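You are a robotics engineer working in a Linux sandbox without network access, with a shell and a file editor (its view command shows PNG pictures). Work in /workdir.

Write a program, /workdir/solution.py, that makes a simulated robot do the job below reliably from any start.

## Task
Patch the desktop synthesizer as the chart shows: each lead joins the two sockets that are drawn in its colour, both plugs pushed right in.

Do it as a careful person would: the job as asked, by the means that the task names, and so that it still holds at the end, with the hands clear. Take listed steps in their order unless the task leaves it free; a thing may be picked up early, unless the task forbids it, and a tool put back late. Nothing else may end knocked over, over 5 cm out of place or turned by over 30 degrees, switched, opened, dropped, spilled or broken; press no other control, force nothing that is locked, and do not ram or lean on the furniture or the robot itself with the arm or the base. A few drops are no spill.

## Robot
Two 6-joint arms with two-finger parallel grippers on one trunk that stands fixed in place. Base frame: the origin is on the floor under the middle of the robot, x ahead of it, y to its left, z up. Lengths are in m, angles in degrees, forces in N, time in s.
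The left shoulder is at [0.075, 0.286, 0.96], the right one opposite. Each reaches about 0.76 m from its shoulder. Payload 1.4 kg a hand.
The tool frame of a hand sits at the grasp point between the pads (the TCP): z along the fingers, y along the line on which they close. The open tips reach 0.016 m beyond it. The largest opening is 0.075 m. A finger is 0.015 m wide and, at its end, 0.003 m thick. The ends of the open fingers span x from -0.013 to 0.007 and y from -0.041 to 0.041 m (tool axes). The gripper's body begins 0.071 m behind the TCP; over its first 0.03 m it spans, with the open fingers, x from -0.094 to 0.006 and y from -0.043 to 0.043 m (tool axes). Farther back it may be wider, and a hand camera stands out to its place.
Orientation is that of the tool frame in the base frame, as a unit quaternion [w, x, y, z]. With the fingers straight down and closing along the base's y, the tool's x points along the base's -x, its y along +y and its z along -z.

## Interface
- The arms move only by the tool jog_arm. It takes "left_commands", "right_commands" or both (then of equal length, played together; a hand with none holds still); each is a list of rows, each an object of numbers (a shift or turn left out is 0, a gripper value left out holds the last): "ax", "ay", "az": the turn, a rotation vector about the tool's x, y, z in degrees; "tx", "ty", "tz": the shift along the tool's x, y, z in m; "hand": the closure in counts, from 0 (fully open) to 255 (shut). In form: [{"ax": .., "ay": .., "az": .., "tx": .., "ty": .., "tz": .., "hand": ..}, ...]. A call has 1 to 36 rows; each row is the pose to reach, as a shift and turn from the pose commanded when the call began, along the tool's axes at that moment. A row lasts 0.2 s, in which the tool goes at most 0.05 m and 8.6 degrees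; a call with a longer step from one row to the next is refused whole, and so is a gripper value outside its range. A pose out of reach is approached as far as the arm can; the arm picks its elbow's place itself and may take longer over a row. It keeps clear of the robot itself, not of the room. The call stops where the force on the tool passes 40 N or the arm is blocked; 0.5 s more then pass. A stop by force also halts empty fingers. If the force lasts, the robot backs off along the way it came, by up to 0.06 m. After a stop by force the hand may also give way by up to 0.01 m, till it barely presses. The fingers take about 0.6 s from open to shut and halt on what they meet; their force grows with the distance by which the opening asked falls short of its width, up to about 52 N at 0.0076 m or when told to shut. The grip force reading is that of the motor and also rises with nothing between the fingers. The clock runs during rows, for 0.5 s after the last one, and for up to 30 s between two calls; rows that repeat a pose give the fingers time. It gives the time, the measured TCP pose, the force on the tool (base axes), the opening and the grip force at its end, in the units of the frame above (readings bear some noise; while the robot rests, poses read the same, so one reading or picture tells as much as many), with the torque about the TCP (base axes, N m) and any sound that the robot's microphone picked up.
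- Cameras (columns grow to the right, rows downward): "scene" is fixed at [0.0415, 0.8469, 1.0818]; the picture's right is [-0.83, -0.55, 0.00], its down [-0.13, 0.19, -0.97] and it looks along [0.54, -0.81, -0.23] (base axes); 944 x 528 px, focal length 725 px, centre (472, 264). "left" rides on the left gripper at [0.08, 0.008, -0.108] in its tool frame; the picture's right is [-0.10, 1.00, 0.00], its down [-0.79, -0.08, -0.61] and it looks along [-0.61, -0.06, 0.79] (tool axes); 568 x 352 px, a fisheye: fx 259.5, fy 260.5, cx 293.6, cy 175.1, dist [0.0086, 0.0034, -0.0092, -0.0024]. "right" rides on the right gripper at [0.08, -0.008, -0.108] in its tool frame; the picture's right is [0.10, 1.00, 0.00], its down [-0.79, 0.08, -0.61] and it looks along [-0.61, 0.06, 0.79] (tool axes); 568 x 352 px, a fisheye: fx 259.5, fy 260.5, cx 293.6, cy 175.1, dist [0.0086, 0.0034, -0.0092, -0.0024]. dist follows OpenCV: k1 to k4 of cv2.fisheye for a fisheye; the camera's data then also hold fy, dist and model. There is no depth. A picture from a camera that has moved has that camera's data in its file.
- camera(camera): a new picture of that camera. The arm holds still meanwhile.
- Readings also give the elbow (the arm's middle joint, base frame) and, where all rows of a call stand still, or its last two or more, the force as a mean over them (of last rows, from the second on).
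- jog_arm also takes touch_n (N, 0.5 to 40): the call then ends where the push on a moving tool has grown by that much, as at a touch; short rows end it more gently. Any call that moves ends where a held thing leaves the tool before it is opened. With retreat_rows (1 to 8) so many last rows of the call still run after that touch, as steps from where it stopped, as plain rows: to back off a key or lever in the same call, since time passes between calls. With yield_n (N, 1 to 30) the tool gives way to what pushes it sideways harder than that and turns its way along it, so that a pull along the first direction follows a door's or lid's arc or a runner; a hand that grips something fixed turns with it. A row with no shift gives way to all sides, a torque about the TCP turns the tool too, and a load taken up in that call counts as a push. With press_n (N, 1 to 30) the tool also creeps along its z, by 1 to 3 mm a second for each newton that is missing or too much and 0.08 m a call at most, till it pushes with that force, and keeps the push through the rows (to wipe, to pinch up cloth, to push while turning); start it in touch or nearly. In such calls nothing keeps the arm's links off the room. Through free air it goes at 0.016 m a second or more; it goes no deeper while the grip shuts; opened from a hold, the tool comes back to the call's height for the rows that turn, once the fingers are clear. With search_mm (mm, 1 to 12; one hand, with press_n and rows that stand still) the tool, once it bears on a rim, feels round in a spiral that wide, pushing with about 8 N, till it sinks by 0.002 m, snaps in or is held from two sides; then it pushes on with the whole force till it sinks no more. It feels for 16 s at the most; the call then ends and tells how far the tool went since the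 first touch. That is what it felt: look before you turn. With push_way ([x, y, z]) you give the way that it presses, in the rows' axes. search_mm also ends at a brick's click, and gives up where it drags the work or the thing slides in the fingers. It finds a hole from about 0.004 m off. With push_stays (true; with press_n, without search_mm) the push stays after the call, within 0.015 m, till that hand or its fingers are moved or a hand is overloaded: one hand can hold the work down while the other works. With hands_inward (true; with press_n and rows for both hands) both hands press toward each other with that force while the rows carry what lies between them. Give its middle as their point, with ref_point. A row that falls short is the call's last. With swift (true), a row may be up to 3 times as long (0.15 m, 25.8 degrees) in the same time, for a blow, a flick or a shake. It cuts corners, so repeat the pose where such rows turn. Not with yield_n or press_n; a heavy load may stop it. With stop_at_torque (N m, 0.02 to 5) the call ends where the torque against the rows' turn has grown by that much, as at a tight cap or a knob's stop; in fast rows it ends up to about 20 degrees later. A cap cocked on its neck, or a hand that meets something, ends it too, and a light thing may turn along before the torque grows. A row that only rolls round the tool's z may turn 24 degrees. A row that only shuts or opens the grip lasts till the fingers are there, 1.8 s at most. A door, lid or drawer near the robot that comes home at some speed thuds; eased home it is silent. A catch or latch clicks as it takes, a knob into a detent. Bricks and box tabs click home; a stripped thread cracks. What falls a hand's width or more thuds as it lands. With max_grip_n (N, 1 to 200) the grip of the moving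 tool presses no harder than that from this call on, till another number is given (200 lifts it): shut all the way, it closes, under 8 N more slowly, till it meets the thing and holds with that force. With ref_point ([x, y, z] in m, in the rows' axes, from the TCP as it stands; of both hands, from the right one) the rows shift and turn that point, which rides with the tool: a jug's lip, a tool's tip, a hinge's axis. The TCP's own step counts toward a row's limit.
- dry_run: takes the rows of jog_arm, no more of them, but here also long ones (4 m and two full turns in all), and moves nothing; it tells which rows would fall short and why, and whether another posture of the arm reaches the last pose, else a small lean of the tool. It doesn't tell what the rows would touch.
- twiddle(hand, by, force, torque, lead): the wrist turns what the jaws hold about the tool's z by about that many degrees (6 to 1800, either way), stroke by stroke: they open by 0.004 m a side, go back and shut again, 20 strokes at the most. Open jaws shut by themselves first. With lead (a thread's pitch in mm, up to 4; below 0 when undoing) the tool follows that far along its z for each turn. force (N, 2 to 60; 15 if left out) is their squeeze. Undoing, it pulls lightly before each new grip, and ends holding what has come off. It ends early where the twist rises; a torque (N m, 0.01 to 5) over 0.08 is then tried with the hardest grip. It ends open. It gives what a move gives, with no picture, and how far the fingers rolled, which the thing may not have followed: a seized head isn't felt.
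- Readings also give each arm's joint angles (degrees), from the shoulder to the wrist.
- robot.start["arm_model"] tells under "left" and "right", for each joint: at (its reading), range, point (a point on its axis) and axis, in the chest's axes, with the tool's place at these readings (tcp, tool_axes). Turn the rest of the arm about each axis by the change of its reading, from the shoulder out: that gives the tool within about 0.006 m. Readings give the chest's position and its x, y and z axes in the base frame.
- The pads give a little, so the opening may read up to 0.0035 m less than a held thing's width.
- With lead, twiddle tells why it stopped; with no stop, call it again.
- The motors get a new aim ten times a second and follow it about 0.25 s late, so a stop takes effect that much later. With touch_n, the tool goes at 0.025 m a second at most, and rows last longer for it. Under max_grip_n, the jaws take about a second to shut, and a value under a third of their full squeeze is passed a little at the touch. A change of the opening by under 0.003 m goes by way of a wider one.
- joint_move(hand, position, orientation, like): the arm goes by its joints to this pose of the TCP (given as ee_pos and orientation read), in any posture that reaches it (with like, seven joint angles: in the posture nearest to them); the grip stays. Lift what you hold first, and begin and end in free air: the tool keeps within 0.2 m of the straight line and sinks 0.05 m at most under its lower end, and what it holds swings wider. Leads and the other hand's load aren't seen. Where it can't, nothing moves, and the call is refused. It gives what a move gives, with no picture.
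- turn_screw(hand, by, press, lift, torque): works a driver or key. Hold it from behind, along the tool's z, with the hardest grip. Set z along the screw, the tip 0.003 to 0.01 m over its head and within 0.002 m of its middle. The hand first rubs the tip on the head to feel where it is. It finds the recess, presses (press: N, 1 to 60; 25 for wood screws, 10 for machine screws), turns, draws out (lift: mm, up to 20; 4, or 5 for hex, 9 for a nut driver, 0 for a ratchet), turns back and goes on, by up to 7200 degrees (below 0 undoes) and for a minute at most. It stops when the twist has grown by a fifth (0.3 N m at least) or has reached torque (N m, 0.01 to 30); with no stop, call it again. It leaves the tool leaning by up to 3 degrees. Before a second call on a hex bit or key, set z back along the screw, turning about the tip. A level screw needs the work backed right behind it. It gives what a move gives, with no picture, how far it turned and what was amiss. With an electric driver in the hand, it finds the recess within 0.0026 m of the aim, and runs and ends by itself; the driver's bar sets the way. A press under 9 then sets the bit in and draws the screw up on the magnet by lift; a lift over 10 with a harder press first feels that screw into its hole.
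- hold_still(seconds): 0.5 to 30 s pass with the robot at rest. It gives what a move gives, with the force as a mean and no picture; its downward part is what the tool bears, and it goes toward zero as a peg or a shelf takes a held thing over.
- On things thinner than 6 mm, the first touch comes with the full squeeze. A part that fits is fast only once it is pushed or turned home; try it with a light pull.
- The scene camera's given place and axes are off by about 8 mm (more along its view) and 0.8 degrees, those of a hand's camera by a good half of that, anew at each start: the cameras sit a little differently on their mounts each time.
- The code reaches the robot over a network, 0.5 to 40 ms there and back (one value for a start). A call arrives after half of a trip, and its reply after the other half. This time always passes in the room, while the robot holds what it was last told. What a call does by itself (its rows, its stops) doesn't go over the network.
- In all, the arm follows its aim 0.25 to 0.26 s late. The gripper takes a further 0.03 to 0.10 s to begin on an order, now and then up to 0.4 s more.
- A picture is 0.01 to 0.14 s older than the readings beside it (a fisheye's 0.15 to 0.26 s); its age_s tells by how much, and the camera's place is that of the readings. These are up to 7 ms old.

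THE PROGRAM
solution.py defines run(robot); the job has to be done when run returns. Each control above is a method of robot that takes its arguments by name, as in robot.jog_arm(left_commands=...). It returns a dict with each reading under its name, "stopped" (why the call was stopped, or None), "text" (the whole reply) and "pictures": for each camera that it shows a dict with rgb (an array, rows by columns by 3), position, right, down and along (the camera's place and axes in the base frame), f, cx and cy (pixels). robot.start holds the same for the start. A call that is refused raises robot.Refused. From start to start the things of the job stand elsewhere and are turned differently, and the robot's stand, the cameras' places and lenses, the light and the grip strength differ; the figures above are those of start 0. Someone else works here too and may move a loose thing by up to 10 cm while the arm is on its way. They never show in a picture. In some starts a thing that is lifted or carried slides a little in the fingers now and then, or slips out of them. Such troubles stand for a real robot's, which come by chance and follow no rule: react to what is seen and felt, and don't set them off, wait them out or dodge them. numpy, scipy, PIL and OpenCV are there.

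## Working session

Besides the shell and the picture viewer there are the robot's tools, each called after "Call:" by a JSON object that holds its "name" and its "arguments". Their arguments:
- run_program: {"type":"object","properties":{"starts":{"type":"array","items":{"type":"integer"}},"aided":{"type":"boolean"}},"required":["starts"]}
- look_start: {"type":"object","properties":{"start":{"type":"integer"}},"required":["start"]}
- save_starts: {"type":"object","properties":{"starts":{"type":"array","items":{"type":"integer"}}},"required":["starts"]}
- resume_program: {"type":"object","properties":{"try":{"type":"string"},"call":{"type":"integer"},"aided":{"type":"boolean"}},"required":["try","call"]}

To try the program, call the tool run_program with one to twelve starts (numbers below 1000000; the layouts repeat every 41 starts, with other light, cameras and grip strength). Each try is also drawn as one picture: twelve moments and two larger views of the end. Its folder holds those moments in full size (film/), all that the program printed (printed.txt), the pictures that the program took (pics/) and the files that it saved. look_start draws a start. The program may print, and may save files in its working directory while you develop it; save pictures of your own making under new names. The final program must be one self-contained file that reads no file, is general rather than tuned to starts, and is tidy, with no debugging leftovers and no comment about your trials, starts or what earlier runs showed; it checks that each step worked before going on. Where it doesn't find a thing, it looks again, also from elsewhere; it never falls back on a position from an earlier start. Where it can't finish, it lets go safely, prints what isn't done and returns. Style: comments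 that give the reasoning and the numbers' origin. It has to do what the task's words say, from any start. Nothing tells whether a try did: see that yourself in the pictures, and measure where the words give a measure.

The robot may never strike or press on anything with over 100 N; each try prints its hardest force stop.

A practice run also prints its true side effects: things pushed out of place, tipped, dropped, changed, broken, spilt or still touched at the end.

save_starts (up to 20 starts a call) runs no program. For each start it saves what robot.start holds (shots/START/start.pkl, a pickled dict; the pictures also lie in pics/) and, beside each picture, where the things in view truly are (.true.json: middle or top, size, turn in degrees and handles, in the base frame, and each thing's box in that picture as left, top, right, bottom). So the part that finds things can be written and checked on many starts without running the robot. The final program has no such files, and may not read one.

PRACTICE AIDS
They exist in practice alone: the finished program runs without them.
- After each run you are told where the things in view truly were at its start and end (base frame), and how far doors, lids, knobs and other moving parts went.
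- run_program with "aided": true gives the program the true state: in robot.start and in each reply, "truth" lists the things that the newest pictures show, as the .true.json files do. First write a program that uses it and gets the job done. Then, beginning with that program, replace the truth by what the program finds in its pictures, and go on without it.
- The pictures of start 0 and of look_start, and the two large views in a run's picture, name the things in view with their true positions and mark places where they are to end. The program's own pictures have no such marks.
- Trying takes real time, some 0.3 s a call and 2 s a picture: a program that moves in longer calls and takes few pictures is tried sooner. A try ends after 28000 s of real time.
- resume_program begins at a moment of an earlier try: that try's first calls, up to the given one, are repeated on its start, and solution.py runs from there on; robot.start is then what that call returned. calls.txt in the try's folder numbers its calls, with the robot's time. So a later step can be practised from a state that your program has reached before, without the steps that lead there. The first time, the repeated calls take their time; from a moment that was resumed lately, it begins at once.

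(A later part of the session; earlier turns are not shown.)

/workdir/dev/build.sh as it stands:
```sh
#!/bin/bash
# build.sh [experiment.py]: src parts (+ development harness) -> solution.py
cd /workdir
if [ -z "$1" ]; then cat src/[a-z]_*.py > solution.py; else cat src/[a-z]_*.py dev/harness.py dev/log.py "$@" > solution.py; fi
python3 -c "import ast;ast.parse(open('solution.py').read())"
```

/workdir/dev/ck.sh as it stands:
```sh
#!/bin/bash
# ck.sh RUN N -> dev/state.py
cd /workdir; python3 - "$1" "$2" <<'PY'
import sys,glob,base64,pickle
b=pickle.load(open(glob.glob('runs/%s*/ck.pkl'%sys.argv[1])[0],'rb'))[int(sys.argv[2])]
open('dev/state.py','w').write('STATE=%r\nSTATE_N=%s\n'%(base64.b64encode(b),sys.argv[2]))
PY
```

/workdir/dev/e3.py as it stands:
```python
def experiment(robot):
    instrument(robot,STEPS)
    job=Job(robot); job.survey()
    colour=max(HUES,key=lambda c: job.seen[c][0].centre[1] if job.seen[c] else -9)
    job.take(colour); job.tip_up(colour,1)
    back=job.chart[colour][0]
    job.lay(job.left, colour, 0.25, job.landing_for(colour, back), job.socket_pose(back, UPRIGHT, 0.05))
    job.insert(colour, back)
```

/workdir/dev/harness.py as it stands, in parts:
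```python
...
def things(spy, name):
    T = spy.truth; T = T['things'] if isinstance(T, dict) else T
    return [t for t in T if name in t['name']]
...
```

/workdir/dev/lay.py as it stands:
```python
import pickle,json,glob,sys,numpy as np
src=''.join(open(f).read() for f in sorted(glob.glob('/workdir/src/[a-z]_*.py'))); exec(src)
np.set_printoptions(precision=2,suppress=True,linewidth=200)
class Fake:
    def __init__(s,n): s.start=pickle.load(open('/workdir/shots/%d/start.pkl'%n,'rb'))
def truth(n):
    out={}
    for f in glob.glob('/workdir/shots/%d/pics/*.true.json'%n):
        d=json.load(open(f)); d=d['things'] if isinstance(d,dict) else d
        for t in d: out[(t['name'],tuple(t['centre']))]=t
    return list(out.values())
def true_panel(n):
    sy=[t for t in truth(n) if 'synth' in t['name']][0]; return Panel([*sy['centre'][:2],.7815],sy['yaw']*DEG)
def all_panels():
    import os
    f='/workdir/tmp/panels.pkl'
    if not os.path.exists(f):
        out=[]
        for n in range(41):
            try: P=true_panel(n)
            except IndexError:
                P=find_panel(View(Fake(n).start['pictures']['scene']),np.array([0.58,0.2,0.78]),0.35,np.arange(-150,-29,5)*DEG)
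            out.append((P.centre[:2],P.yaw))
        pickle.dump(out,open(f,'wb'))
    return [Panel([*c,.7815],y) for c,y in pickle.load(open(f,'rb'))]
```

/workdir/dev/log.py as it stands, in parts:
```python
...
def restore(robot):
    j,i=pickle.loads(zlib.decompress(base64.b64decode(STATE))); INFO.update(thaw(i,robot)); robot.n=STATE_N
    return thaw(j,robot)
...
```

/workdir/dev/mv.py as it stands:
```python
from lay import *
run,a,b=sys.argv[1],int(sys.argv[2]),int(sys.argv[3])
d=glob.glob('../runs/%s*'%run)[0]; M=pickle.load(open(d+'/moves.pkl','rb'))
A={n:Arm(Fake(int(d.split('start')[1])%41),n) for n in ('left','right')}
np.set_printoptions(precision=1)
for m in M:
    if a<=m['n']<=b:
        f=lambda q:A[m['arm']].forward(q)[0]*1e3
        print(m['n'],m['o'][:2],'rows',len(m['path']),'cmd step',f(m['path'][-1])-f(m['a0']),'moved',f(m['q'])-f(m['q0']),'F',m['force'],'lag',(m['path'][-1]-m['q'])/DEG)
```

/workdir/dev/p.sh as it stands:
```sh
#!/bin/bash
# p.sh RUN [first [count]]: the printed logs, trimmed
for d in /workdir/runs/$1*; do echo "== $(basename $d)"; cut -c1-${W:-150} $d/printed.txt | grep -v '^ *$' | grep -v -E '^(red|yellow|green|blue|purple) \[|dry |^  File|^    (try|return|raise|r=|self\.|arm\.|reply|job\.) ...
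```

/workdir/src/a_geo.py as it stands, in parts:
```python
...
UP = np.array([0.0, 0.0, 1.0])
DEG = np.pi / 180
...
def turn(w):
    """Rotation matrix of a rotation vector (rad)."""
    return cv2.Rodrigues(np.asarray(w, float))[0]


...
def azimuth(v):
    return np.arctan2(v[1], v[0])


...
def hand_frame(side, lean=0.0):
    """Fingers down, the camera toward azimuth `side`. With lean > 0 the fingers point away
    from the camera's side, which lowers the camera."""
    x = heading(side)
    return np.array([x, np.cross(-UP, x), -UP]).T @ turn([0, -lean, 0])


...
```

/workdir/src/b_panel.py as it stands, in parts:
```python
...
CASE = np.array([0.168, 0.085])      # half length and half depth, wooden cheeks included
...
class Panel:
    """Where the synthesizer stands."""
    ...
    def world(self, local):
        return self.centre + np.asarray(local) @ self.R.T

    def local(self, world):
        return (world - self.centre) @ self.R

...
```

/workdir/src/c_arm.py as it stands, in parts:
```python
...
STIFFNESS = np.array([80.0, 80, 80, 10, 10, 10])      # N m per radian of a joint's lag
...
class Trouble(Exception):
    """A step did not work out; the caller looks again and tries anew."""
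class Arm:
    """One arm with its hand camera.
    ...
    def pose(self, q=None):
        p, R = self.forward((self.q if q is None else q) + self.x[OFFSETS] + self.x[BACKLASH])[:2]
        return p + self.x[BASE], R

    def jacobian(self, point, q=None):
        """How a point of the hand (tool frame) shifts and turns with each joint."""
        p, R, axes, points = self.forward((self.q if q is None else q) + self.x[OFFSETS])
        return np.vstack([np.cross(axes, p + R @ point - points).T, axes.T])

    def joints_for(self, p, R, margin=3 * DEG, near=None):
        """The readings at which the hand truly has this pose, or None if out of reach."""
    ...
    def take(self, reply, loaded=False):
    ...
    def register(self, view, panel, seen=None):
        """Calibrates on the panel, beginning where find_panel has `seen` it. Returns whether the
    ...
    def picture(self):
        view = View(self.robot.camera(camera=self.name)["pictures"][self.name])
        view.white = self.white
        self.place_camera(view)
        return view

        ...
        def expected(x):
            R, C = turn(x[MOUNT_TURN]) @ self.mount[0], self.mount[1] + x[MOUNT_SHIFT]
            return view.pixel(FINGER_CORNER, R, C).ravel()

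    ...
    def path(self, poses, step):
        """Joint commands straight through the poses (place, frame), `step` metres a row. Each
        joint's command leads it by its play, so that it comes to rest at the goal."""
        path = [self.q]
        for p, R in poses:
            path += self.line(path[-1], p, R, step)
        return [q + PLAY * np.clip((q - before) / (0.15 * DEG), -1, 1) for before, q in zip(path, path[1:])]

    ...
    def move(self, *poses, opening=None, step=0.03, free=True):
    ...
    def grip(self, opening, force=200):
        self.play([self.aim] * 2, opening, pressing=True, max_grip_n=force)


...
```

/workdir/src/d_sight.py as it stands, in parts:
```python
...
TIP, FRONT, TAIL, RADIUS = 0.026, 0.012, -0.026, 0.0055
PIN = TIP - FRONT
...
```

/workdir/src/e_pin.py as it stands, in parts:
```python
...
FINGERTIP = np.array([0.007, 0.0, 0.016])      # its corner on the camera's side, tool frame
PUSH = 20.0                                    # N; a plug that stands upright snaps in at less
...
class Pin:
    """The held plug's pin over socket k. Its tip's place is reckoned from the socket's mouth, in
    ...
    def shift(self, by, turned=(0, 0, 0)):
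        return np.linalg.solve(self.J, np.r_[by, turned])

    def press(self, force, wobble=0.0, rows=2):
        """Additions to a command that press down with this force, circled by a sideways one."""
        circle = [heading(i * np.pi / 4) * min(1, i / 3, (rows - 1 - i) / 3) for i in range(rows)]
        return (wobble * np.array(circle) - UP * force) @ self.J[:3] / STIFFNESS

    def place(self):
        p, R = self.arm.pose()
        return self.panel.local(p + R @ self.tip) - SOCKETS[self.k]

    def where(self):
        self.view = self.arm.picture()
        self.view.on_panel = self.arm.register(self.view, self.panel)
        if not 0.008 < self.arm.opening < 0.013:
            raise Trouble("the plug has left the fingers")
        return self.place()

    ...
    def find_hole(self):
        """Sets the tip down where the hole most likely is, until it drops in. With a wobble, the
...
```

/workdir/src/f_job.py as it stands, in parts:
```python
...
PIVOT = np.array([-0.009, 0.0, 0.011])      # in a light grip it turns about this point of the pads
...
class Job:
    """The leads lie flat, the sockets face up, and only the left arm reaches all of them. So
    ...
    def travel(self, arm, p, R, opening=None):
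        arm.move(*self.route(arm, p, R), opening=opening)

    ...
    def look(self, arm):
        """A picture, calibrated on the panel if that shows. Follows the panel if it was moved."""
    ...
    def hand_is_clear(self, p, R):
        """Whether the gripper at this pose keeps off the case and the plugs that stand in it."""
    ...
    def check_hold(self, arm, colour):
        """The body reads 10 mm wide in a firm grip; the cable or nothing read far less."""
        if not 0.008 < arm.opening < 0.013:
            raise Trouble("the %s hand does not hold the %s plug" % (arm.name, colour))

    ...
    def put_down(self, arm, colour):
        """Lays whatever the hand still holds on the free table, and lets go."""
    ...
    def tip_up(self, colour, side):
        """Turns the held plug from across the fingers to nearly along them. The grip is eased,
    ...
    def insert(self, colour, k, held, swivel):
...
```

```bash
cd /workdir; cat > dev/tp.py <<'E'
def probe(job, robot, tag, arm=None):
    arm = arm or job.left
    x0,c0=arm.x.copy(),arm.cov.copy()
    v = arm.picture(); arm.register(v, job.panel)
    p,R = arm.pose(); best=None; arm.x,arm.cov=x0,c0
    sy=things(robot,'synth')
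    if sy: INFO['TP']=Panel([*sy[0]['centre'][:2],.7815],sy[0]['yaw']*DEG)
    for t in things(robot,'patch plug'):
        c=job.panel.world(INFO['TP'].local(np.array(t['centre']))); d=(c-p)@R
        if best is None or np.linalg.norm(d)<np.linalg.norm(best[0]): best=(d,t)
    lean=np.arcsin(-R[2,0])/DEG; th=best[1]['tilt']+lean; c=best[0]*1e3
    x,_,z = job.panel.local(p+R@PIVOT)*1e3
    print('  %s piv %.0f %.0f L%.0f | c %.0f %.0f %.0f th %.0f rear %.0f %.0f | op %.1f ff %.0f'%(tag,abs(x)-168,z,lean,*c,th,c[0]-16*np.sin(th*DEG),c[2]-16*np.cos(th*DEG),arm.opening*1e3,robot.last[arm.name+'_finger_force']))
E
cat > dev/e1.py <<'E'
def experiment(robot):
    job=restore(robot); arm=job.left
    globals()['note']=lambda *a:None
    play=Arm.play; on=[0]
    def play2(a,path,opening=None,**o):
        if on[0] and o.get('pressing') and opening is None:
            on[0]+=1
            if on[0]>4:
                for q in path[:3]:
                    play(a,[q],**o); probe(job,robot,'f')
                    if 'left the' in a.heard: raise Trouble('lost')
                return
        play(a,path,opening,**o)
        if on[0] and o.get('pressing'): probe(job,robot,'')
    Arm.play=play2
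    for i in range(3):
        try:
            job.take('green'); on[0]=1
            job.tip_up('green',1)
        except Trouble as e: print(e)
        on[0]=0
        job.put_down(arm,'green'); job.seen['green']=[]
E
dev/build.sh dev/state.py dev/tp.py dev/e1.py
```

```text
(no output)
```

Call:
{"name": "resume_program", "arguments": {"try": "039_start5", "call": 347, "aided": true}}

```text
start 5: the program ran to its end; ended at 611 s after 134 calls; force stops 0; side effects: none; picture: runs/041_start5/film.png
truly, at the start (base frame, m): red patch lead middle [0.449, -0.035, 0.743]; red patch plug middle [0.279, -0.086, 0.745], turned -69.0 degrees; red patch plug middle [0.62, 0.016, 0.745], turned 111.0 degrees; blue patch lead middle [0.414, -0.142, 0.743]; blue patch plug middle [0.238, -0.171, 0.745], turned -76.0 degrees; blue patch plug middle [0.589, -0.112, 0.745], turned 103.0 degrees; green patch lead middle [0.445, -0.21, 0.743]; green patch plug middle [0.267, -0.21, 0.745], turned -84.0 degrees; green patch plug middle [0.623, -0.21, 0.745], turned 94.0 degrees; yellow patch lead middle [0.445, -0.235, 0.743]; yellow patch plug middle [0.267, -0.235, 0.745], turned -84.0 degrees; yellow patch plug middle [0.623, -0.235, 0.745], turned 95.0 degrees; purple patch lead middle [0.445, -0.26, 0.743]; purple patch plug middle [0.267, -0.26, 0.745], turned -84.0 degrees; purple patch plug middle [0.623, -0.26, 0.745], turned 95.0 degrees; desktop synthesizer middle [0.427, 0.277, 0.767], turned -109.0 degrees
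truly, at the end (base frame, m): red patch lead middle [0.428, 0.363, 0.807]; red patch plug middle [0.465, 0.362, 0.794], turned -20.0 degrees; red patch plug middle [0.4, 0.346, 0.794], turned -153.0 degrees; blue patch lead middle [0.414, -0.142, 0.743]; blue patch plug middle [0.238, -0.171, 0.745], turned -76.0 degrees; blue patch plug middle [0.589, -0.112, 0.745], turned 103.0 degrees; green patch lead middle [0.387, 0.253, 0.798]; green patch plug middle [0.428, 0.257, 0.797], turned -44.0 degrees; green patch plug middle [0.304, 0.336, 0.757], turned 84.0 degrees; yellow patch lead middle [0.445, -0.235, 0.743]; yellow patch plug middle [0.267, -0.235, 0.745], turned -84.0 degrees; yellow patch plug middle [0.623, -0.235, 0.745], turned 95.0 degrees; purple patch lead middle [0.479, 0.384, 0.818]; purple patch plug middle [0.478, 0.397, 0.797], turned -129.0 degrees; purple patch plug middle [0.425, 0.416, 0.794], turned -150.0 degrees; desktop synthesizer middle [0.427, 0.278, 0.767], turned -109.0 degrees
```

```bash
cd /workdir; dev/p.sh 041
```

```text
== 041_start5
   piv 41 -11 L22 | c 0 -1 7 th 74 rear -15 3 | op 10.8 ff 6
   piv 30 -12 L21 | c 1 -0 7 th 73 rear -15 3 | op 10.8 ff 6
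   piv 27 -11 L19 | c -0 -1 8 th 64 rear -15 1 | op 10.8 ff 5
   piv 19 -4 L11 | c -5 -1 13 th 50 rear -17 3 | op 10.8 ff 4
  f piv 18 -2 L8 | c -6 -1 14 th 48 rear -18 4 | op 10.8 ff 5
  f piv 17 -2 L5 | c -7 -1 15 th 45 rear -18 3 | op 10.8 ff 5
  f piv 17 -0 L2 | c -8 -0 15 th 43 rear -19 4 | op 10.6 ff 4
   |#382 stopped in row 1 (left hand): the held thing left the tool; the commanded pose is now the measured one
  f piv 18 0 L-0 | c -73 15 38 th 56 rear -86 29 | op 0.0 ff 34
lost
   piv 36 -11 L22 | c 1 -1 9 th 66 rear -14 3 | op 10.8 ff 6
   piv 27 -12 L21 | c 1 -1 9 th 65 rear -13 2 | op 10.8 ff 5
   piv 26 -10 L19 | c 1 -1 9 th 60 rear -13 1 | op 10.8 ff 5
   piv 18 -4 L11 | c -4 -1 16 th 48 rear -16 5 | op 10.8 ff 5
  f piv 18 -3 L8 | c -5 -1 16 th 44 rear -16 4 | op 10.8 ff 5
  f piv 17 -2 L5 | c -6 -1 17 th 40 rear -16 4 | op 10.8 ff 4
  f piv 17 -1 L2 | c -7 -1 17 th 37 rear -16 4 | op 10.8 ff 4
  f piv 17 -1 L-1 | c -7 -1 17 th 35 rear -16 4 | op 10.8 ff 5
  f piv 17 -2 L-4 | c -8 -1 17 th 33 rear -17 3 | op 10.8 ff 4
   |#426 stopped in row 1 (left hand): the held thing left the tool; the commanded pose is now the measured one
  f piv 20 -1 L-6 | c -68 23 24 th 27 rear -75 9 | op 0.0 ff 35
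lost
   piv 37 -12 L22 | c 1 -0 11 th 63 rear -13 3 | op 11.0 ff 6
   piv 27 -13 L21 | c 1 -1 11 th 63 rear -13 4 | op 11.0 ff 6
   piv 22 -10 L19 | c -0 -1 13 th 53 rear -13 3 | op 10.8 ff 4
   piv 18 -4 L12 | c -3 -1 17 th 45 rear -15 5 | op 10.8 ff 4
  f piv 18 -3 L9 | c -4 -1 16 th 41 rear -15 4 | op 10.8 ff 4
  f piv 17 -2 L6 | c -5 -1 17 th 37 rear -15 4 | op 10.8 ff 4
  f piv 17 -1 L2 | c -6 -0 17 th 33 rear -15 4 | op 10.8 ff 4
  f piv 17 -1 L-1 | c -7 -1 18 th 31 rear -15 4 | op 10.8 ff 4
  f piv 17 -1 L-4 | c -7 -1 18 th 29 rear -15 4 | op 10.8 ff 4
  f piv 17 -1 L-7 | c -7 -1 18 th 27 rear -15 4 | op 10.8 ff 5
   piv 17 -1 L-7 | c -7 -1 18 th 27 rear -15 4 | op 9.9 ff 56
calls 481
```

```bash
cd /workdir; cat > dev/newtip.py <<'E'
REAR=-0.016; P=dict(x=-0.006, lean=0, way=None)
def grasp_poses(self, arm, plug, facing=1):
    rear, dip = plug.centre + REAR * plug.axis, -plug.axis[2]
    level = plug.centre[2] - RADIUS - max(FRONT * dip, TIP * dip - 0.004)
    first = min(0, P['lean']*DEG + np.arcsin(dip))
    for lean in first + np.array([0, -8, 8, -16, 16, 24]) * DEG:
        R = hand_frame(azimuth(plug.axis * facing), lean)
        corner = np.array([0.007 if lean > 0 else -0.008, 0, 0.016])
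        x = P['x'] if facing > 0 else 0.012
        z = (rear[2] - level - R[2, 0] * (x - corner[0])) / R[2, 2] + corner[2]
        p = rear - R @ [x, 0, z]
        if (p[0] > 0.2 and self.hand_is_clear(p + UP * 0.004, R)
                and all(arm.joints_for(p + UP * h, R, 4 * DEG) is not None for h in (0, 0.06))):
            yield p, R
Job.grasp_poses=grasp_poses
PIVOT = np.array([-0.007, 0.0, 0.009])
def tip_up(self, colour, side):
    arm = self.left
    W=P['way']
    def poses(tilt):
        for out, up, lean in ((52, 50, 22), (52, 5, 22), (46, -10, 22), *[w[:3] for w in W], (26, 0, 5), (45, 25, 12), (45, 50, 22)):
            R = hand_frame(self.panel.yaw + (side > 0) * np.pi + side * 8 * DEG, lean * DEG)
            R = turn(self.panel.R[:, 0] * tilt) @ R
            yield self.panel.world([side * (CASE[0] + out * 1e-3), -0.058, up * 1e-3]) - R @ PIVOT, R
    for tilt in np.arange(0, 41, 5) * DEG:
        way = list(poses(tilt))
        if all(arm.joints_for(p + 0.02 * self.panel.R[:, 1], R) is not None for p, R in way): break
    self.travel(arm, *way[0]); self.look(arm); self.check_hold(arm, colour)
    self.expected[colour] = [way[0][0]]
    arm.move(way[1]); self.look(arm); arm.move(way[2]); arm.grip(0, 1)
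    probe(self,self.robot,'0')
    J = arm.jacobian(FINGERTIP)
    push, lift = self.panel.R[:, 0] * -side @ J[:3] / STIFFNESS, np.linalg.solve(J, np.r_[UP, 0, 0, 0])
    down = -UP @ J[:3] / STIFFNESS
    sag = 0.0
    for (p, R), w in zip(way[3:-3], W):
        goal = arm.joints_for(p, R, 0, arm.q) + w[3] * push + w[4] * down + sag * lift
        arm.play([*np.linspace(arm.aim, goal, 4)[1:], goal], pressing=True)
        now = arm.pose()
        sag += 0.8 * (p + R @ PIVOT - now[0] - now[1] @ PIVOT)[2]
        probe(self,self.robot,'s%.0f'%(sag*1e3))
        if 'left the' in arm.heard: break
    arm.grip(0)
    self.check_hold(arm, colour)
    arm.move(*way[-3:], step=0.015)
    probe(self,self.robot,'end')
Job.tip_up=tip_up
E
cat > dev/e1.py <<'E'
def experiment(robot):
    job=restore(robot); arm=job.left
    P['way']=((34,-11,22,1.5,0),(28,-7,20,3,0),(21,-4,14,4,0),(15,-5,8,5,1),(13,-8,5,6,4),(13,-8,5,6,5))
    for c in ('green','green','yellow'):
        try:
            job.take(c)
            job.tip_up(c,1)
        except Trouble as e: print(e)
        job.put_down(arm,c); job.seen[c]=[]
E
dev/build.sh dev/state.py dev/tp.py dev/newtip.py dev/e1.py
```

```text
(no output)
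```

Call:
{"name": "resume_program", "arguments": {"try": "039_start5", "call": 347, "aided": true}}

```text
start 5: the program ran to its end; ended at 670 s after 156 calls; force stops 0; side effects: none; picture: runs/042_start5/film.png
truly, at the start (base frame, m): red patch lead middle [0.449, -0.035, 0.743]; red patch plug middle [0.279, -0.086, 0.745], turned -69.0 degrees; red patch plug middle [0.62, 0.016, 0.745], turned 111.0 degrees; blue patch lead middle [0.414, -0.142, 0.743]; blue patch plug middle [0.238, -0.171, 0.745], turned -76.0 degrees; blue patch plug middle [0.589, -0.112, 0.745], turned 103.0 degrees; green patch lead middle [0.445, -0.21, 0.743]; green patch plug middle [0.267, -0.21, 0.745], turned -84.0 degrees; green patch plug middle [0.623, -0.21, 0.745], turned 94.0 degrees; yellow patch lead middle [0.445, -0.235, 0.743]; yellow patch plug middle [0.267, -0.235, 0.745], turned -84.0 degrees; yellow patch plug middle [0.623, -0.235, 0.745], turned 95.0 degrees; purple patch lead middle [0.445, -0.26, 0.743]; purple patch plug middle [0.267, -0.26, 0.745], turned -84.0 degrees; purple patch plug middle [0.623, -0.26, 0.745], turned 95.0 degrees; desktop synthesizer middle [0.427, 0.277, 0.767], turned -109.0 degrees
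truly, at the end (base frame, m): red patch lead middle [0.428, 0.363, 0.807]; red patch plug middle [0.465, 0.362, 0.794], turned -20.0 degrees; red patch plug middle [0.4, 0.346, 0.794], turned -153.0 degrees; blue patch lead middle [0.414, -0.142, 0.743]; blue patch plug middle [0.238, -0.171, 0.745], turned -78.0 degrees; blue patch plug middle [0.59, -0.112, 0.745], turned 99.0 degrees; green patch lead middle [0.388, 0.267, 0.794]; green patch plug middle [0.428, 0.257, 0.797], turned -44.0 degrees; green patch plug middle [0.298, 0.349, 0.749], turned 146.0 degrees; yellow patch lead middle [0.405, 0.034, 0.744]; yellow patch plug middle [0.259, 0.076, 0.746], turned -54.0 degrees; yellow patch plug middle [0.509, -0.101, 0.746], turned -162.0 degrees; purple patch lead middle [0.479, 0.384, 0.818]; purple patch plug middle [0.478, 0.397, 0.797], turned -129.0 degrees; purple patch plug middle [0.425, 0.416, 0.794], turned -150.0 degrees; desktop synthesizer middle [0.427, 0.277, 0.767], turned -109.0 degrees
```

```bash
cd /workdir; dev/p.sh 042
```

```text
== 042_start5
  0 piv 49 -11 L22 | c 11 -1 7 th 73 rear -5 2 | op 10.8 ff 6
  s1 piv 36 -12 L22 | c 10 -1 7 th 73 rear -5 2 | op 10.8 ff 5
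  s2 piv 34 -10 L21 | c 10 -1 8 th 67 rear -5 1 | op 10.8 ff 5
  s3 piv 17 -6 L13 | c 1 -1 20 th 45 rear -11 9 | op 10.8 ff 4
  s3 piv 16 -5 L9 | c -1 -1 22 th 39 rear -11 9 | op 10.8 ff 3
  s1 piv 16 -6 L6 | c -1 -0 21 th 36 rear -10 8 | op 10.8 ff 4
  s-1 piv 16 -6 L5 | c -1 -0 21 th 35 rear -11 8 | op 10.8 ff 4
  end piv 45 50 L22 | c -2 -1 21 th 36 rear -11 8 | op 9.9 ff 56
  0 piv 47 -12 L22 | c 12 -1 9 th 79 rear -4 6 | op 11.0 ff 6
  s1 piv 38 -13 L22 | c 11 -1 9 th 79 rear -4 6 | op 11.0 ff 6
  s3 piv 28 -10 L19 | c 9 -0 15 th 60 rear -5 7 | op 10.8 ff 4
  s2 piv 18 -4 L13 | c 2 -0 21 th 43 rear -9 10 | op 10.8 ff 4
  s1 piv 16 -3 L9 | c 0 -1 23 th 36 rear -9 10 | op 10.8 ff 3
  s-3 piv 16 -4 L6 | c -1 -1 23 th 33 rear -9 10 | op 10.8 ff 3
  s-6 piv 15 -4 L5 | c -1 -1 23 th 32 rear -10 10 | op 10.8 ff 4
  end piv 44 51 L22 | c -1 -1 23 th 33 rear -9 10 | op 9.9 ff 56
  0 piv 45 -11 L22 | c 13 -1 10 th 93 rear -3 11 | op 10.8 ff 6
  s-1 piv 41 -11 L23 | c 12 -0 9 th 92 rear -4 10 | op 10.8 ff 6
  s0 piv 38 -8 L22 | c 12 -1 12 th 82 rear -4 10 | op 10.8 ff 5
  s1 piv 19 -6 L14 | c 3 -1 19 th 42 rear -7 7 | op 10.8 ff 5
  s1 piv 16 -5 L9 | c 1 -1 20 th 33 rear -8 7 | op 10.8 ff 5
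  s-2 piv 16 -5 L6 | c 1 -0 20 th 30 rear -7 7 | op 10.8 ff 5
  s-4 piv 16 -5 L5 | c 1 -1 20 th 29 rear -7 6 | op 10.8 ff 5
  end piv 43 50 L22 | c -0 -1 21 th 30 rear -8 7 | op 9.9 ff 56
calls 503
```

```bash
cd /workdir; for n in 78 132 322 867; do grep -A16 "^#$n  *insert" runs/039_start5/printed.txt | grep -v 'hover\|held\|touch' | cut -c1-170 | tail -n +4 | sed 's/  */ /g'; echo; done; cd dev; python3 mv.py 039_start5 90 98 | cut -c1-200;  python3 mv.py 039_start5 145 151 | cut -c1-200
```

```text
#85 l14 26/29 63/64 h10 pur [-9.8 0.2 17.3] tilt 1 lean 31 @ins
#87 l15 22/26 63/65 h10 pur [-10.3 -0.2 16.8] tilt 2 lean 31 @ins
#89 l16 20/24 56/56 h9 pur [-10.2 0.3 17.5] tilt 1 lean 31 @ins
#91 l17 18/20 56/56 h11 pur [-10.2 0.1 16.9] tilt 1 lean 31 @ins
 landed [-0.1 -1.1 -5.8]
 |#93 heard: snap
 pushed 0 True [-0.1 -0.5 21.1]
#95 l18 16/20 56/56 h9 pur [-9.9 0.1 16.9] tilt 2 lean 31 @ins
 depth [ -0.2 -0.8 -13.6] fingers 4.0
#98 l19 32/32 66/67 h13 @ins
#99 plug_in purple 8

#139 l30 20/27 67/68 h9 pur [-11.6 1. 15.3] tilt 1 lean 35 @ins
#141 l31 14/22 62/63 h6 pur [-11.3 0.5 14.9] tilt 1 lean 35 @ins
#143 l32 15/22 62/63 h5 pur [-11. 1.3 15.8] tilt 2 lean 35 @ins
#145 l33 11/20 60/61 h5 pur [-10.9 1.1 14.8] tilt 1 lean 35 @ins
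 landed [-0.3 -0.3 -3.9]
 |#146 heard: snap
 pushed 0 True [ 0.2 0.4 11.7]
#148 l34 8/19 58/59 h4 pur [-11. 0.2 15.3] tilt 1 lean 35 @ins
 depth [ -0.3 -0.2 -13.5] fingers 1.2
#151 l35 35/36 78/80 h10 @ins
#152 plug_in red 1

#329 l76 30/33 55/62 h10 gre [-6.3 0.5 14.2] tilt 1 lean 24 @ins
#331 l77 30/33 62/67 h10 gre [-6.4 0.4 13.4] tilt 1 lean 24 @ins
#333 l78 28/31 53/59 h11 gre [-6.6 0.2 13.6] tilt 1 lean 24 @ins
#335 l79 29/31 51/57 h10 gre [-6.2 0.4 13.7] tilt 1 lean 24 @ins
 landed [-0.7 -0.3 -5.7]
 |#337 heard: snap
 pushed 0 True [-2.2 -0.6 18.9]
#339 l80 28/31 51/56 h11 gre [-6.1 0.6 13.8] tilt 1 lean 24 @ins
 depth [ -0.6 -0.1 -13.5] fingers 4.7
#342 l81 33/35 57/61 h10 @ins
#343 plug_in green 11

#874 l181 12/15 48/58 h9 blu [-8.8 -1.2 14.6] tilt 1 lean 31 @ins
#876 l182 12/13 46/54 h8 blu [-9.2 -0.3 14.2] tilt 1 lean 30 @ins
#878 l183 14/15 46/56 h8 blu [-9.3 -0.9 14. ] tilt 1 lean 30 @ins
#880 l184 12/13 42/51 h8 blu [-8.5 -1. 14.4] tilt 1 lean 30 @ins
 landed [-0.6 -0.1 -4.5]
 |#881 heard: snap
 pushed 0 True [ 1.6 -1. 8.8]
#883 l185 8/10 38/48 h7 blu [-9. -0.9 14. ] tilt 2 lean 31 @ins
 depth [ -0.7 0.1 -13.1] fingers 3.0
#886 l186 27/31 64/73 h7 @ins
calls 888

90 ['pressing'] rows 25 cmd step [-20.9  -3.8 -19. ] moved [-2.7  0.5 -8.2] F [ 2.2 -0.2  3.5] lag [-0.1  1.4  0.3  4.   0.5 -0.2]
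92 ['pressing'] rows 12 cmd step [-35.4  -5.7 -33.8] moved [-2.3 -0.9 -7.7] F [-2.8  0.4 13.8] lag [-0.1  4.2  2.1  6.8  2.3 -0.1]
93 ['pressing'] rows 14 cmd step [-32.4  -6.2 -16.6] moved [-1.7  0.2 -4.1] F [-0.1 -0.5 21.1] lag [-0.1  5.6  3.7  9.9  3.5 -0.3]
94 ['pressing'] rows 3 cmd step [77.6 14.7 46.8] moved [ 4.4 -0.6  4.3] F [-1.1  0.3  3.5] lag [-0.1  1.   0.6  1.4  0.8 -0.2]
96 ['pressing', 'max_grip_n'] rows 2 cmd step [0. 0. 0.] moved [-5.8 -1.  -3.3] F [1.6 1.4 2.7] lag [-0.   1.1 -0.2  1.2  0.7 -0.1]
97 [] rows 10 cmd step [-21.   11.5 116.2] moved [-30.4   7.2  99.3] F [-0.3 -0.7 -2.6] lag [-0.7 -0.4 -1.4  1.2 -0.7 -0.8]
146 ['pressing'] rows 12 cmd step [-32.   -7.6 -30.8] moved [ -2.1  -0.  -11.4] F [ 0.2  0.4 11.7] lag [0.  3.1 2.7 6.1 3.4 0.1]
147 ['pressing'] rows 3 cmd step [45.  12.5 28. ] moved [ 2.4 -0.3  2.1] F [-1.9 -1.7  1.5] lag [-0.   0.7  0.6  1.1  1.   0. ]
149 ['pressing', 'max_grip_n'] rows 2 cmd step [0. 0. 0.] moved [-2.4  0.6 -0.9] F [-1.2 -1.   1.3] lag [-0.   0.7  0.4  0.8  0.5 -0.1]
150 [] rows 10 cmd step [-22.6  15.8 113.3] moved [-30.2   9.7  98.1] F [ 1.2 -0.3 -1. ] lag [-0.7 -0.8 -0.8  1.2 -0.4 -0.9]
```

```bash
cd /workdir; cat > dev/e2.py <<'E'
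def tr(pin,robot,tag):
    arm=pin.arm; heard=' '.join(l for l in arm.heard.split('\n') if 'heard' in l)
    at=pin.where(); p,R=arm.pose()
    t=min(things(robot,'patch plug'),key=lambda t:np.linalg.norm(np.array(t['centre'])-p))
    print(' ',tag,'z',t['centre'][2],'tilt',t['tilt'],'est',(at*1e3).round(1),'F',arm.force,heard)
def experiment(robot):
    job=restore(robot); arm=job.left
    globals()['note']=lambda *a:None
    def push_home(self):
        for rep in range(2):
            home = arm.q + self.shift(-UP * (PIN + self.place()[2]))
            for f,w,n in ((5,0,2),(7,0,2),(10,0,2),(13,0,2),(13,1,8),(16,0,2),(20,0,2),(20,1.5,12),(2,0,3)):
                arm.play(home+self.press(f,w,n),pressing=True); tr(self,robot,'push %g/%g'%(f,w))
            home=arm.q.copy()
            for f in (0,-3,-5,-7,-10,-13):
                arm.play(home+self.press(f,0,3),pressing=True); tr(self,robot,'pull %g'%f)
                if self.place()[2]>-.009: break
        raise Trouble('end')
    Pin.push_home=push_home
    job.insert('purple',0,np.array([-.0098,-.0004,.0179,30.4*DEG,0]),0.0)
E
dev/ck.sh 039_start5 78; dev/build.sh dev/state.py dev/e2.py
```

```text
(no output)
```

Call:
{"name": "resume_program", "arguments": {"try": "039_start5", "call": 78, "aided": true}}

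```text
start 5: the program ran to its end; ended at 187 s after 73 calls; force stops 0; side effects: pat purple a is still touched; pat purple lead is still touched; picture: runs/043_start5/film.png
truly, at the start (base frame, m): red patch lead middle [0.449, -0.035, 0.743]; red patch plug middle [0.279, -0.086, 0.745], turned -69.0 degrees; red patch plug middle [0.62, 0.016, 0.745], turned 111.0 degrees; blue patch lead middle [0.414, -0.142, 0.743]; blue patch plug middle [0.238, -0.171, 0.745], turned -76.0 degrees; blue patch plug middle [0.589, -0.112, 0.745], turned 103.0 degrees; green patch lead middle [0.445, -0.21, 0.743]; green patch plug middle [0.267, -0.21, 0.745], turned -84.0 degrees; green patch plug middle [0.623, -0.21, 0.745], turned 94.0 degrees; yellow patch lead middle [0.445, -0.235, 0.743]; yellow patch plug middle [0.267, -0.235, 0.745], turned -84.0 degrees; yellow patch plug middle [0.623, -0.235, 0.745], turned 95.0 degrees; purple patch lead middle [0.445, -0.26, 0.743]; purple patch plug middle [0.267, -0.26, 0.745], turned -84.0 degrees; purple patch plug middle [0.623, -0.26, 0.745], turned 95.0 degrees; desktop synthesizer middle [0.427, 0.277, 0.767], turned -109.0 degrees
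truly, at the end (base frame, m): red patch lead middle [0.449, -0.034, 0.743]; red patch plug middle [0.279, -0.086, 0.745], turned -69.0 degrees; red patch plug middle [0.62, 0.016, 0.745], turned 108.0 degrees; blue patch lead middle [0.414, -0.142, 0.743]; blue patch plug middle [0.238, -0.171, 0.745], turned -76.0 degrees; blue patch plug middle [0.589, -0.112, 0.745], turned 103.0 degrees; green patch lead middle [0.445, -0.21, 0.743]; green patch plug middle [0.267, -0.21, 0.745], turned -84.0 degrees; green patch plug middle [0.623, -0.21, 0.745], turned 94.0 degrees; yellow patch lead middle [0.445, -0.235, 0.743]; yellow patch plug middle [0.267, -0.235, 0.745], turned -84.0 degrees; yellow patch plug middle [0.623, -0.235, 0.745], turned 95.0 degrees; purple patch lead middle [0.456, 0.4, 0.799]; purple patch plug middle [0.477, 0.397, 0.794], turned -111.0 degrees; purple patch plug middle [0.324, 0.454, 0.752], turned -124.0 degrees; desktop synthesizer middle [0.427, 0.277, 0.767], turned -109.0 degrees
```

```bash
cd /workdir; dev/p.sh 043 | grep -v '|#' | sed 's/  */ /g'
```

```text
== 043_start5
 push 5/0 z 0.799 tilt 1 est [-0.3 -0.5 -9.2] F [-1.7 0. 9. ] 
 push 7/0 z 0.799 tilt 1 est [-0.3 -0.6 -9.2] F [-0.8 1.4 10.1] 
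 push 10/0 z 0.798 tilt 1 est [-0.3 -0.5 -9.9] F [ 0.4 0.1 11.9] 
 push 13/0 z 0.797 tilt 1 est [ -0.3 -0.5 -10.6] F [-0.4 1.3 13.9] 
 push 13/1 z 0.797 tilt 1 est [ -0.3 -0.6 -10.8] F [-1.5 0.5 13.8] 
 push 16/0 z 0.794 tilt 1 est [ -0.3 -0.5 -13.8] F [ 1.6 1.1 14.9] heard: snap
 push 20/0 z 0.794 tilt 1 est [ -0.3 -0.6 -13.9] F [-1.3 -0.1 19. ] 
 push 20/1.5 z 0.794 tilt 1 est [ -0.2 -0.5 -13.9] F [ 0. 1.6 19.3] 
 push 2/0 z 0.794 tilt 1 est [ -0.3 -0.2 -13.8] F [0.7 0.6 2.7] 
 pull 0 z 0.794 tilt 1 est [ -0.3 -0.3 -13.9] F [-1.1 0.4 0.8] 
 pull -3 z 0.794 tilt 1 est [ -0.3 -0.3 -13.9] F [-0.1 0.5 -1.3] 
 pull -5 z 0.794 tilt 1 est [ -0.3 -0.3 -13.8] F [ 1. 0.7 -2.1] 
 pull -7 z 0.794 tilt 1 est [ -0.2 -0.3 -13.8] F [ 1.3 2.5 -4.7] 
 pull -10 z 0.794 tilt 1 est [ -0.3 -0.3 -13.8] F [ 0. 0.7 -6.9] 
 pull -13 z 0.794 tilt 1 est [ -0.3 -0.3 -13.7] F [-0.3 0.4 -9.5] 
 push 5/0 z 0.794 tilt 1 est [ -0.3 -0.4 -13.8] F [0.7 1.5 6.4] 
 push 7/0 z 0.794 tilt 1 est [ -0.3 -0.3 -13.8] F [-0.7 0.3 7.2] 
 push 10/0 z 0.794 tilt 1 est [ -0.3 -0.4 -13.9] F [-0.5 1.1 10.3] 
 push 13/0 z 0.794 tilt 1 est [ -0.3 -0.4 -13.8] F [ 2.1 1.8 13.2] 
 push 13/1 z 0.794 tilt 1 est [ -0.3 -0.3 -13.9] F [ 0.4 0.1 14. ] 
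 push 16/0 z 0.794 tilt 1 est [ -0.3 -0.4 -13.9] F [-0.2 0.3 13.4] 
 push 20/0 z 0.794 tilt 1 est [ -0.3 -0.4 -13.8] F [ 0.8 1.1 18.5] 
 push 20/1.5 z 0.794 tilt 1 est [ -0.3 -0.3 -14. ] F [ 0.3 0. 19.2] 
 push 2/0 z 0.794 tilt 1 est [ -0.3 -0.2 -13.8] F [-0.7 0.2 0.3] 
 pull 0 z 0.794 tilt 1 est [ -0.3 -0.2 -13.8] F [0.4 0.7 0.7] 
 pull -3 z 0.794 tilt 1 est [ -0.3 -0.2 -13.8] F [-1. 1.3 -0.9] 
 pull -5 z 0.794 tilt 1 est [ -0.3 -0.2 -13.9] F [ 0. 0.7 -3.9] 
 pull -7 z 0.794 tilt 1 est [ -0.3 -0.3 -13.8] F [ 0.1 1.7 -3.5] 
 pull -10 z 0.794 tilt 1 est [ -0.3 -0.1 -13.8] F [-1.8 1. -9.1] 
 pull -13 z 0.794 tilt 1 est [ -0.3 -0.1 -13.5] F [-1.2 1. -9.8] 
Traceback (most recent call last):
<run_path>.Trouble: end
calls 151
```

```bash
cd /workdir; cat > dev/e2.py <<'E'
def tr(pin,robot,tag):
    arm=pin.arm; heard=' '.join(l for l in arm.heard.split('\n') if 'heard' in l or 'stopped' in l)[:70]
    v=arm.picture(); arm.register(v,pin.panel); at=pin.place(); p,R=arm.pose()
    t=min(things(robot,'patch plug'),key=lambda t:np.linalg.norm(np.array(t['centre'])-p))
    print(' ',tag,'z',t['centre'][2],'tilt',t['tilt'],'est',(at*1e3).round(1),'Fz',arm.force[2],heard)
def experiment(robot):
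    job=restore(robot); arm=job.left
    globals()['note']=lambda *a:None
    def push_home(self):
        for rep in range(3):
            home = arm.q + self.shift(-UP * (PIN + self.place()[2]))
            for forces in ((self.press(7), self.press(10), self.press(13, 1, 8)), (self.press(16), self.press(PUSH, 1.5, 12))):
                arm.play(home + np.vstack(forces), pressing=True)
                if 'snap' in arm.heard: break
            print('pushed','snap' in arm.heard,arm.force)
            arm.play([arm.q + self.press(2)[0]] * 3, pressing=True); tr(self,robot,'ease')
            home=arm.q.copy()
            for f in (-6,-12,-16,-20,-25,-30):
                arm.play(home+self.press(f,0,3),pressing=True); tr(self,robot,'pull %g'%f)
                if self.place()[2]>-.011: break
            if self.place()[2]>-.004:
                arm.aim=arm.q.copy(); self.find_hole()
        raise Trouble('end')
    Pin.push_home=push_home
    job.insert('purple',0,np.array([-.0098,-.0004,.0179,30.4*DEG,0]),0.0)
E
dev/build.sh dev/state.py dev/e2.py
```

```text
(no output)
```

Call:
{"name": "resume_program", "arguments": {"try": "039_start5", "call": 78, "aided": true}}

```text
start 5: the program ran to its end; ended at 201 s after 49 calls; force stops 0; side effects: pat purple a is still touched; pat purple lead is still touched; picture: runs/044_start5/film.png
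truly, at the start (base frame, m): red patch lead middle [0.449, -0.035, 0.743]; red patch plug middle [0.279, -0.086, 0.745], turned -69.0 degrees; red patch plug middle [0.62, 0.016, 0.745], turned 111.0 degrees; blue patch lead middle [0.414, -0.142, 0.743]; blue patch plug middle [0.238, -0.171, 0.745], turned -76.0 degrees; blue patch plug middle [0.589, -0.112, 0.745], turned 103.0 degrees; green patch lead middle [0.445, -0.21, 0.743]; green patch plug middle [0.267, -0.21, 0.745], turned -84.0 degrees; green patch plug middle [0.623, -0.21, 0.745], turned 94.0 degrees; yellow patch lead middle [0.445, -0.235, 0.743]; yellow patch plug middle [0.267, -0.235, 0.745], turned -84.0 degrees; yellow patch plug middle [0.623, -0.235, 0.745], turned 95.0 degrees; purple patch lead middle [0.445, -0.26, 0.743]; purple patch plug middle [0.267, -0.26, 0.745], turned -84.0 degrees; purple patch plug middle [0.623, -0.26, 0.745], turned 95.0 degrees; desktop synthesizer middle [0.427, 0.277, 0.767], turned -109.0 degrees
truly, at the end (base frame, m): red patch lead middle [0.449, -0.034, 0.743]; red patch plug middle [0.279, -0.086, 0.745], turned -69.0 degrees; red patch plug middle [0.62, 0.016, 0.745], turned 108.0 degrees; blue patch lead middle [0.414, -0.142, 0.743]; blue patch plug middle [0.238, -0.171, 0.745], turned -76.0 degrees; blue patch plug middle [0.589, -0.112, 0.745], turned 103.0 degrees; green patch lead middle [0.445, -0.21, 0.743]; green patch plug middle [0.267, -0.21, 0.745], turned -84.0 degrees; green patch plug middle [0.623, -0.21, 0.745], turned 94.0 degrees; yellow patch lead middle [0.445, -0.235, 0.743]; yellow patch plug middle [0.267, -0.235, 0.745], turned -84.0 degrees; yellow patch plug middle [0.623, -0.235, 0.745], turned 95.0 degrees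; purple patch lead middle [0.485, 0.391, 0.81]; purple patch plug middle [0.478, 0.397, 0.802], turned -112.0 degrees; purple patch plug middle [0.371, 0.448, 0.765], turned -126.0 degrees; desktop synthesizer middle [0.428, 0.277, 0.767], turned -110.0 degrees
```

```bash
cd /workdir; dev/p.sh 044 | grep -v '|#' | sed 's/  */ /g'
```

```text
== 044_start5
pushed True [-1.9 -0.5 20. ]
 ease z 0.794 tilt 1 est [ -0.3 -0.2 -13.8] Fz 4.7 
 pull -6 z 0.794 tilt 1 est [ -0.3 -0.2 -13.8] Fz -3.3 
 pull -12 z 0.794 tilt 1 est [ -0.3 -0.2 -13.8] Fz -8.5 
 pull -16 z 0.796 tilt 1 est [ -0.3 -0.2 -11.9] Fz -11.4 
 pull -20 z 0.87 tilt 18 est [-37.4 62.4 62.8] Fz -1.1 heard: pop
pushed False [-2.7 -0.1 16.4]
 ease z 0.796 tilt 3 est [ -0.4 -0.1 -11.8] Fz 2.0 
 pull -6 z 0.797 tilt 3 est [ -0.3 0.1 -11.1] Fz -5.6 
 pull -12 z 0.806 tilt 3 est [-0.4 -0.2 -5.3] Fz -5.5 
pushed False [-1.7 0.4 18.4]
 ease z 0.808 tilt 6 est [-4. 10.1 -0.2] Fz 1.3 
 pull -6 z 0.834 tilt 12 est [-15.1 33.1 26.5] Fz -0.8 
Traceback (most recent call last):
<run_path>.Trouble: end
calls 127
```

```bash
cd /workdir; python3 - <<'E'
s=open('dev/e2.py').read()
s=s[:s.index('def experiment')]+'''def experiment(robot):
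    job=restore(robot); arm=job.left
    arm.take(robot.start); arm.aim=arm.q.copy(); job.look(arm)
    self=Pin(arm,job.panel,0,np.array([-.0099,.0001,.0169,31.4*DEG,0]))
    arm.heard=''; tr(self,robot,'start')
    home=arm.q.copy()
    for f in (0,-3,-6,-8,-10,0,8,13,16,20,2,-6,-10):
        arm.play(home+self.press(f,0,3),pressing=True); tr(self,robot,'f %g'%f)
'''
open('dev/e3.py','w').write(s)
E
dev/build.sh dev/state.py dev/e3.py
```

```text
(no output)
```

Call:
{"name": "resume_program", "arguments": {"try": "039_start5", "call": 95, "aided": true}}

```text
start 5: the program ran to its end; ended at 172 s after 28 calls; force stops 0; side effects: pat purple a is still touched; pat purple lead is still touched; picture: runs/045_start5/film.png
truly, at the start (base frame, m): red patch lead middle [0.449, -0.035, 0.743]; red patch plug middle [0.279, -0.086, 0.745], turned -69.0 degrees; red patch plug middle [0.62, 0.016, 0.745], turned 111.0 degrees; blue patch lead middle [0.414, -0.142, 0.743]; blue patch plug middle [0.238, -0.171, 0.745], turned -76.0 degrees; blue patch plug middle [0.589, -0.112, 0.745], turned 103.0 degrees; green patch lead middle [0.445, -0.21, 0.743]; green patch plug middle [0.267, -0.21, 0.745], turned -84.0 degrees; green patch plug middle [0.623, -0.21, 0.745], turned 94.0 degrees; yellow patch lead middle [0.445, -0.235, 0.743]; yellow patch plug middle [0.267, -0.235, 0.745], turned -84.0 degrees; yellow patch plug middle [0.623, -0.235, 0.745], turned 95.0 degrees; purple patch lead middle [0.445, -0.26, 0.743]; purple patch plug middle [0.267, -0.26, 0.745], turned -84.0 degrees; purple patch plug middle [0.623, -0.26, 0.745], turned 95.0 degrees; desktop synthesizer middle [0.427, 0.277, 0.767], turned -109.0 degrees
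truly, at the end (base frame, m): red patch lead middle [0.449, -0.034, 0.743]; red patch plug middle [0.279, -0.086, 0.745], turned -69.0 degrees; red patch plug middle [0.62, 0.016, 0.745], turned 108.0 degrees; blue patch lead middle [0.414, -0.142, 0.743]; blue patch plug middle [0.238, -0.171, 0.745], turned -76.0 degrees; blue patch plug middle [0.589, -0.112, 0.745], turned 103.0 degrees; green patch lead middle [0.445, -0.21, 0.743]; green patch plug middle [0.267, -0.21, 0.745], turned -84.0 degrees; green patch plug middle [0.623, -0.21, 0.745], turned 94.0 degrees; yellow patch lead middle [0.445, -0.235, 0.743]; yellow patch plug middle [0.267, -0.235, 0.745], turned -84.0 degrees; yellow patch plug middle [0.623, -0.235, 0.745], turned 95.0 degrees; purple patch lead middle [0.457, 0.402, 0.799]; purple patch plug middle [0.477, 0.397, 0.795], turned -111.0 degrees; purple patch plug middle [0.324, 0.454, 0.752], turned -120.0 degrees; desktop synthesizer middle [0.427, 0.277, 0.767], turned -109.0 degrees
```

```bash
cd /workdir; dev/p.sh 045 | grep -v '|#' | sed 's/  */ /g'
```

```text
== 045_start5
 start z 0.794 tilt 2 est [ -0.5 1.3 -14. ] Fz 4.1 
 f 0 z 0.794 tilt 2 est [ -0.5 1.3 -14.1] Fz 3.9 
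 f -3 z 0.794 tilt 2 est [ -0.5 1.3 -14. ] Fz 1.2 
 f -6 z 0.795 tilt 2 est [ -0.5 1.3 -13.3] Fz -1.4 
 f -8 z 0.795 tilt 2 est [ -0.6 1.3 -13.2] Fz -1.3 
 f -10 z 0.795 tilt 2 est [ -0.5 1.3 -13. ] Fz -2.2 
 f 0 z 0.795 tilt 2 est [ -0.5 1.2 -12.9] Fz 5.4 
 f 8 z 0.795 tilt 2 est [ -0.6 1.1 -12.9] Fz 13.7 
 f 13 z 0.795 tilt 2 est [ -0.5 1. -13.1] Fz 15.4 
 f 16 z 0.795 tilt 2 est [ -0.5 1.1 -13.4] Fz 19.0 
 f 20 z 0.794 tilt 2 est [ -0.5 1.2 -14.1] Fz 21.4 
 f 2 z 0.794 tilt 2 est [ -0.6 1.5 -14.2] Fz 8.6 
 f -6 z 0.794 tilt 2 est [ -0.5 1.5 -14.2] Fz 0.6 
 f -10 z 0.795 tilt 2 est [ -0.6 1.5 -13. ] Fz -2.1 
calls 106
```

```bash
cd /workdir; python3 - <<'E'
s=open('dev/e2.py').read()
s=s[:s.index('def experiment')]+'''def experiment(robot):
    job=restore(robot); arm=job.left
    arm.take(robot.start); arm.aim=arm.q.copy(); job.look(arm)
    self=Pin(arm,job.panel,0,np.array([-.0099,.0001,.0169,31.4*DEG,0]))
    def seq(fs):
        home=arm.q.copy()
        for f in fs:
            arm.play(home+self.press(f,0,3),pressing=True); tr(self,robot,'f %g'%f)
            if f<0 and self.place()[2]>-.009: break
    arm.grip(0.016); tr(self,robot,'open'); arm.grip(0,20); tr(self,robot,'shut')
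    seq((10,16,21,2)); seq((-6,-10,-13,-16,-19))
    arm.aim=arm.q.copy(); seq((0,7,11,14,17,20,2)); seq((-6,-10))
'''
open('dev/e3.py','w').write(s)
E
dev/build.sh dev/state.py dev/e3.py
```

```text
(no output)
```

Call:
{"name": "resume_program", "arguments": {"try": "039_start5", "call": 95, "aided": true}}

```text
start 5: the program ran to its end; ended at 180 s after 39 calls; force stops 0; side effects: pat purple lead is still touched; picture: runs/046_start5/film.png
truly, at the start (base frame, m): red patch lead middle [0.449, -0.035, 0.743]; red patch plug middle [0.279, -0.086, 0.745], turned -69.0 degrees; red patch plug middle [0.62, 0.016, 0.745], turned 111.0 degrees; blue patch lead middle [0.414, -0.142, 0.743]; blue patch plug middle [0.238, -0.171, 0.745], turned -76.0 degrees; blue patch plug middle [0.589, -0.112, 0.745], turned 103.0 degrees; green patch lead middle [0.445, -0.21, 0.743]; green patch plug middle [0.267, -0.21, 0.745], turned -84.0 degrees; green patch plug middle [0.623, -0.21, 0.745], turned 94.0 degrees; yellow patch lead middle [0.445, -0.235, 0.743]; yellow patch plug middle [0.267, -0.235, 0.745], turned -84.0 degrees; yellow patch plug middle [0.623, -0.235, 0.745], turned 95.0 degrees; purple patch lead middle [0.445, -0.26, 0.743]; purple patch plug middle [0.267, -0.26, 0.745], turned -84.0 degrees; purple patch plug middle [0.623, -0.26, 0.745], turned 95.0 degrees; desktop synthesizer middle [0.427, 0.277, 0.767], turned -109.0 degrees
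truly, at the end (base frame, m): red patch lead middle [0.449, -0.034, 0.743]; red patch plug middle [0.279, -0.086, 0.745], turned -69.0 degrees; red patch plug middle [0.62, 0.016, 0.745], turned 108.0 degrees; blue patch lead middle [0.414, -0.142, 0.743]; blue patch plug middle [0.238, -0.171, 0.745], turned -76.0 degrees; blue patch plug middle [0.589, -0.112, 0.745], turned 103.0 degrees; green patch lead middle [0.445, -0.21, 0.743]; green patch plug middle [0.267, -0.21, 0.745], turned -84.0 degrees; green patch plug middle [0.623, -0.21, 0.745], turned 94.0 degrees; yellow patch lead middle [0.445, -0.235, 0.743]; yellow patch plug middle [0.267, -0.235, 0.745], turned -84.0 degrees; yellow patch plug middle [0.623, -0.235, 0.745], turned 95.0 degrees; purple patch lead middle [0.481, 0.411, 0.83]; purple patch plug middle [0.481, 0.396, 0.8], turned -155.0 degrees; purple patch plug middle [0.393, 0.442, 0.788], turned -83.0 degrees; desktop synthesizer middle [0.428, 0.277, 0.767], turned -110.0 degrees
```

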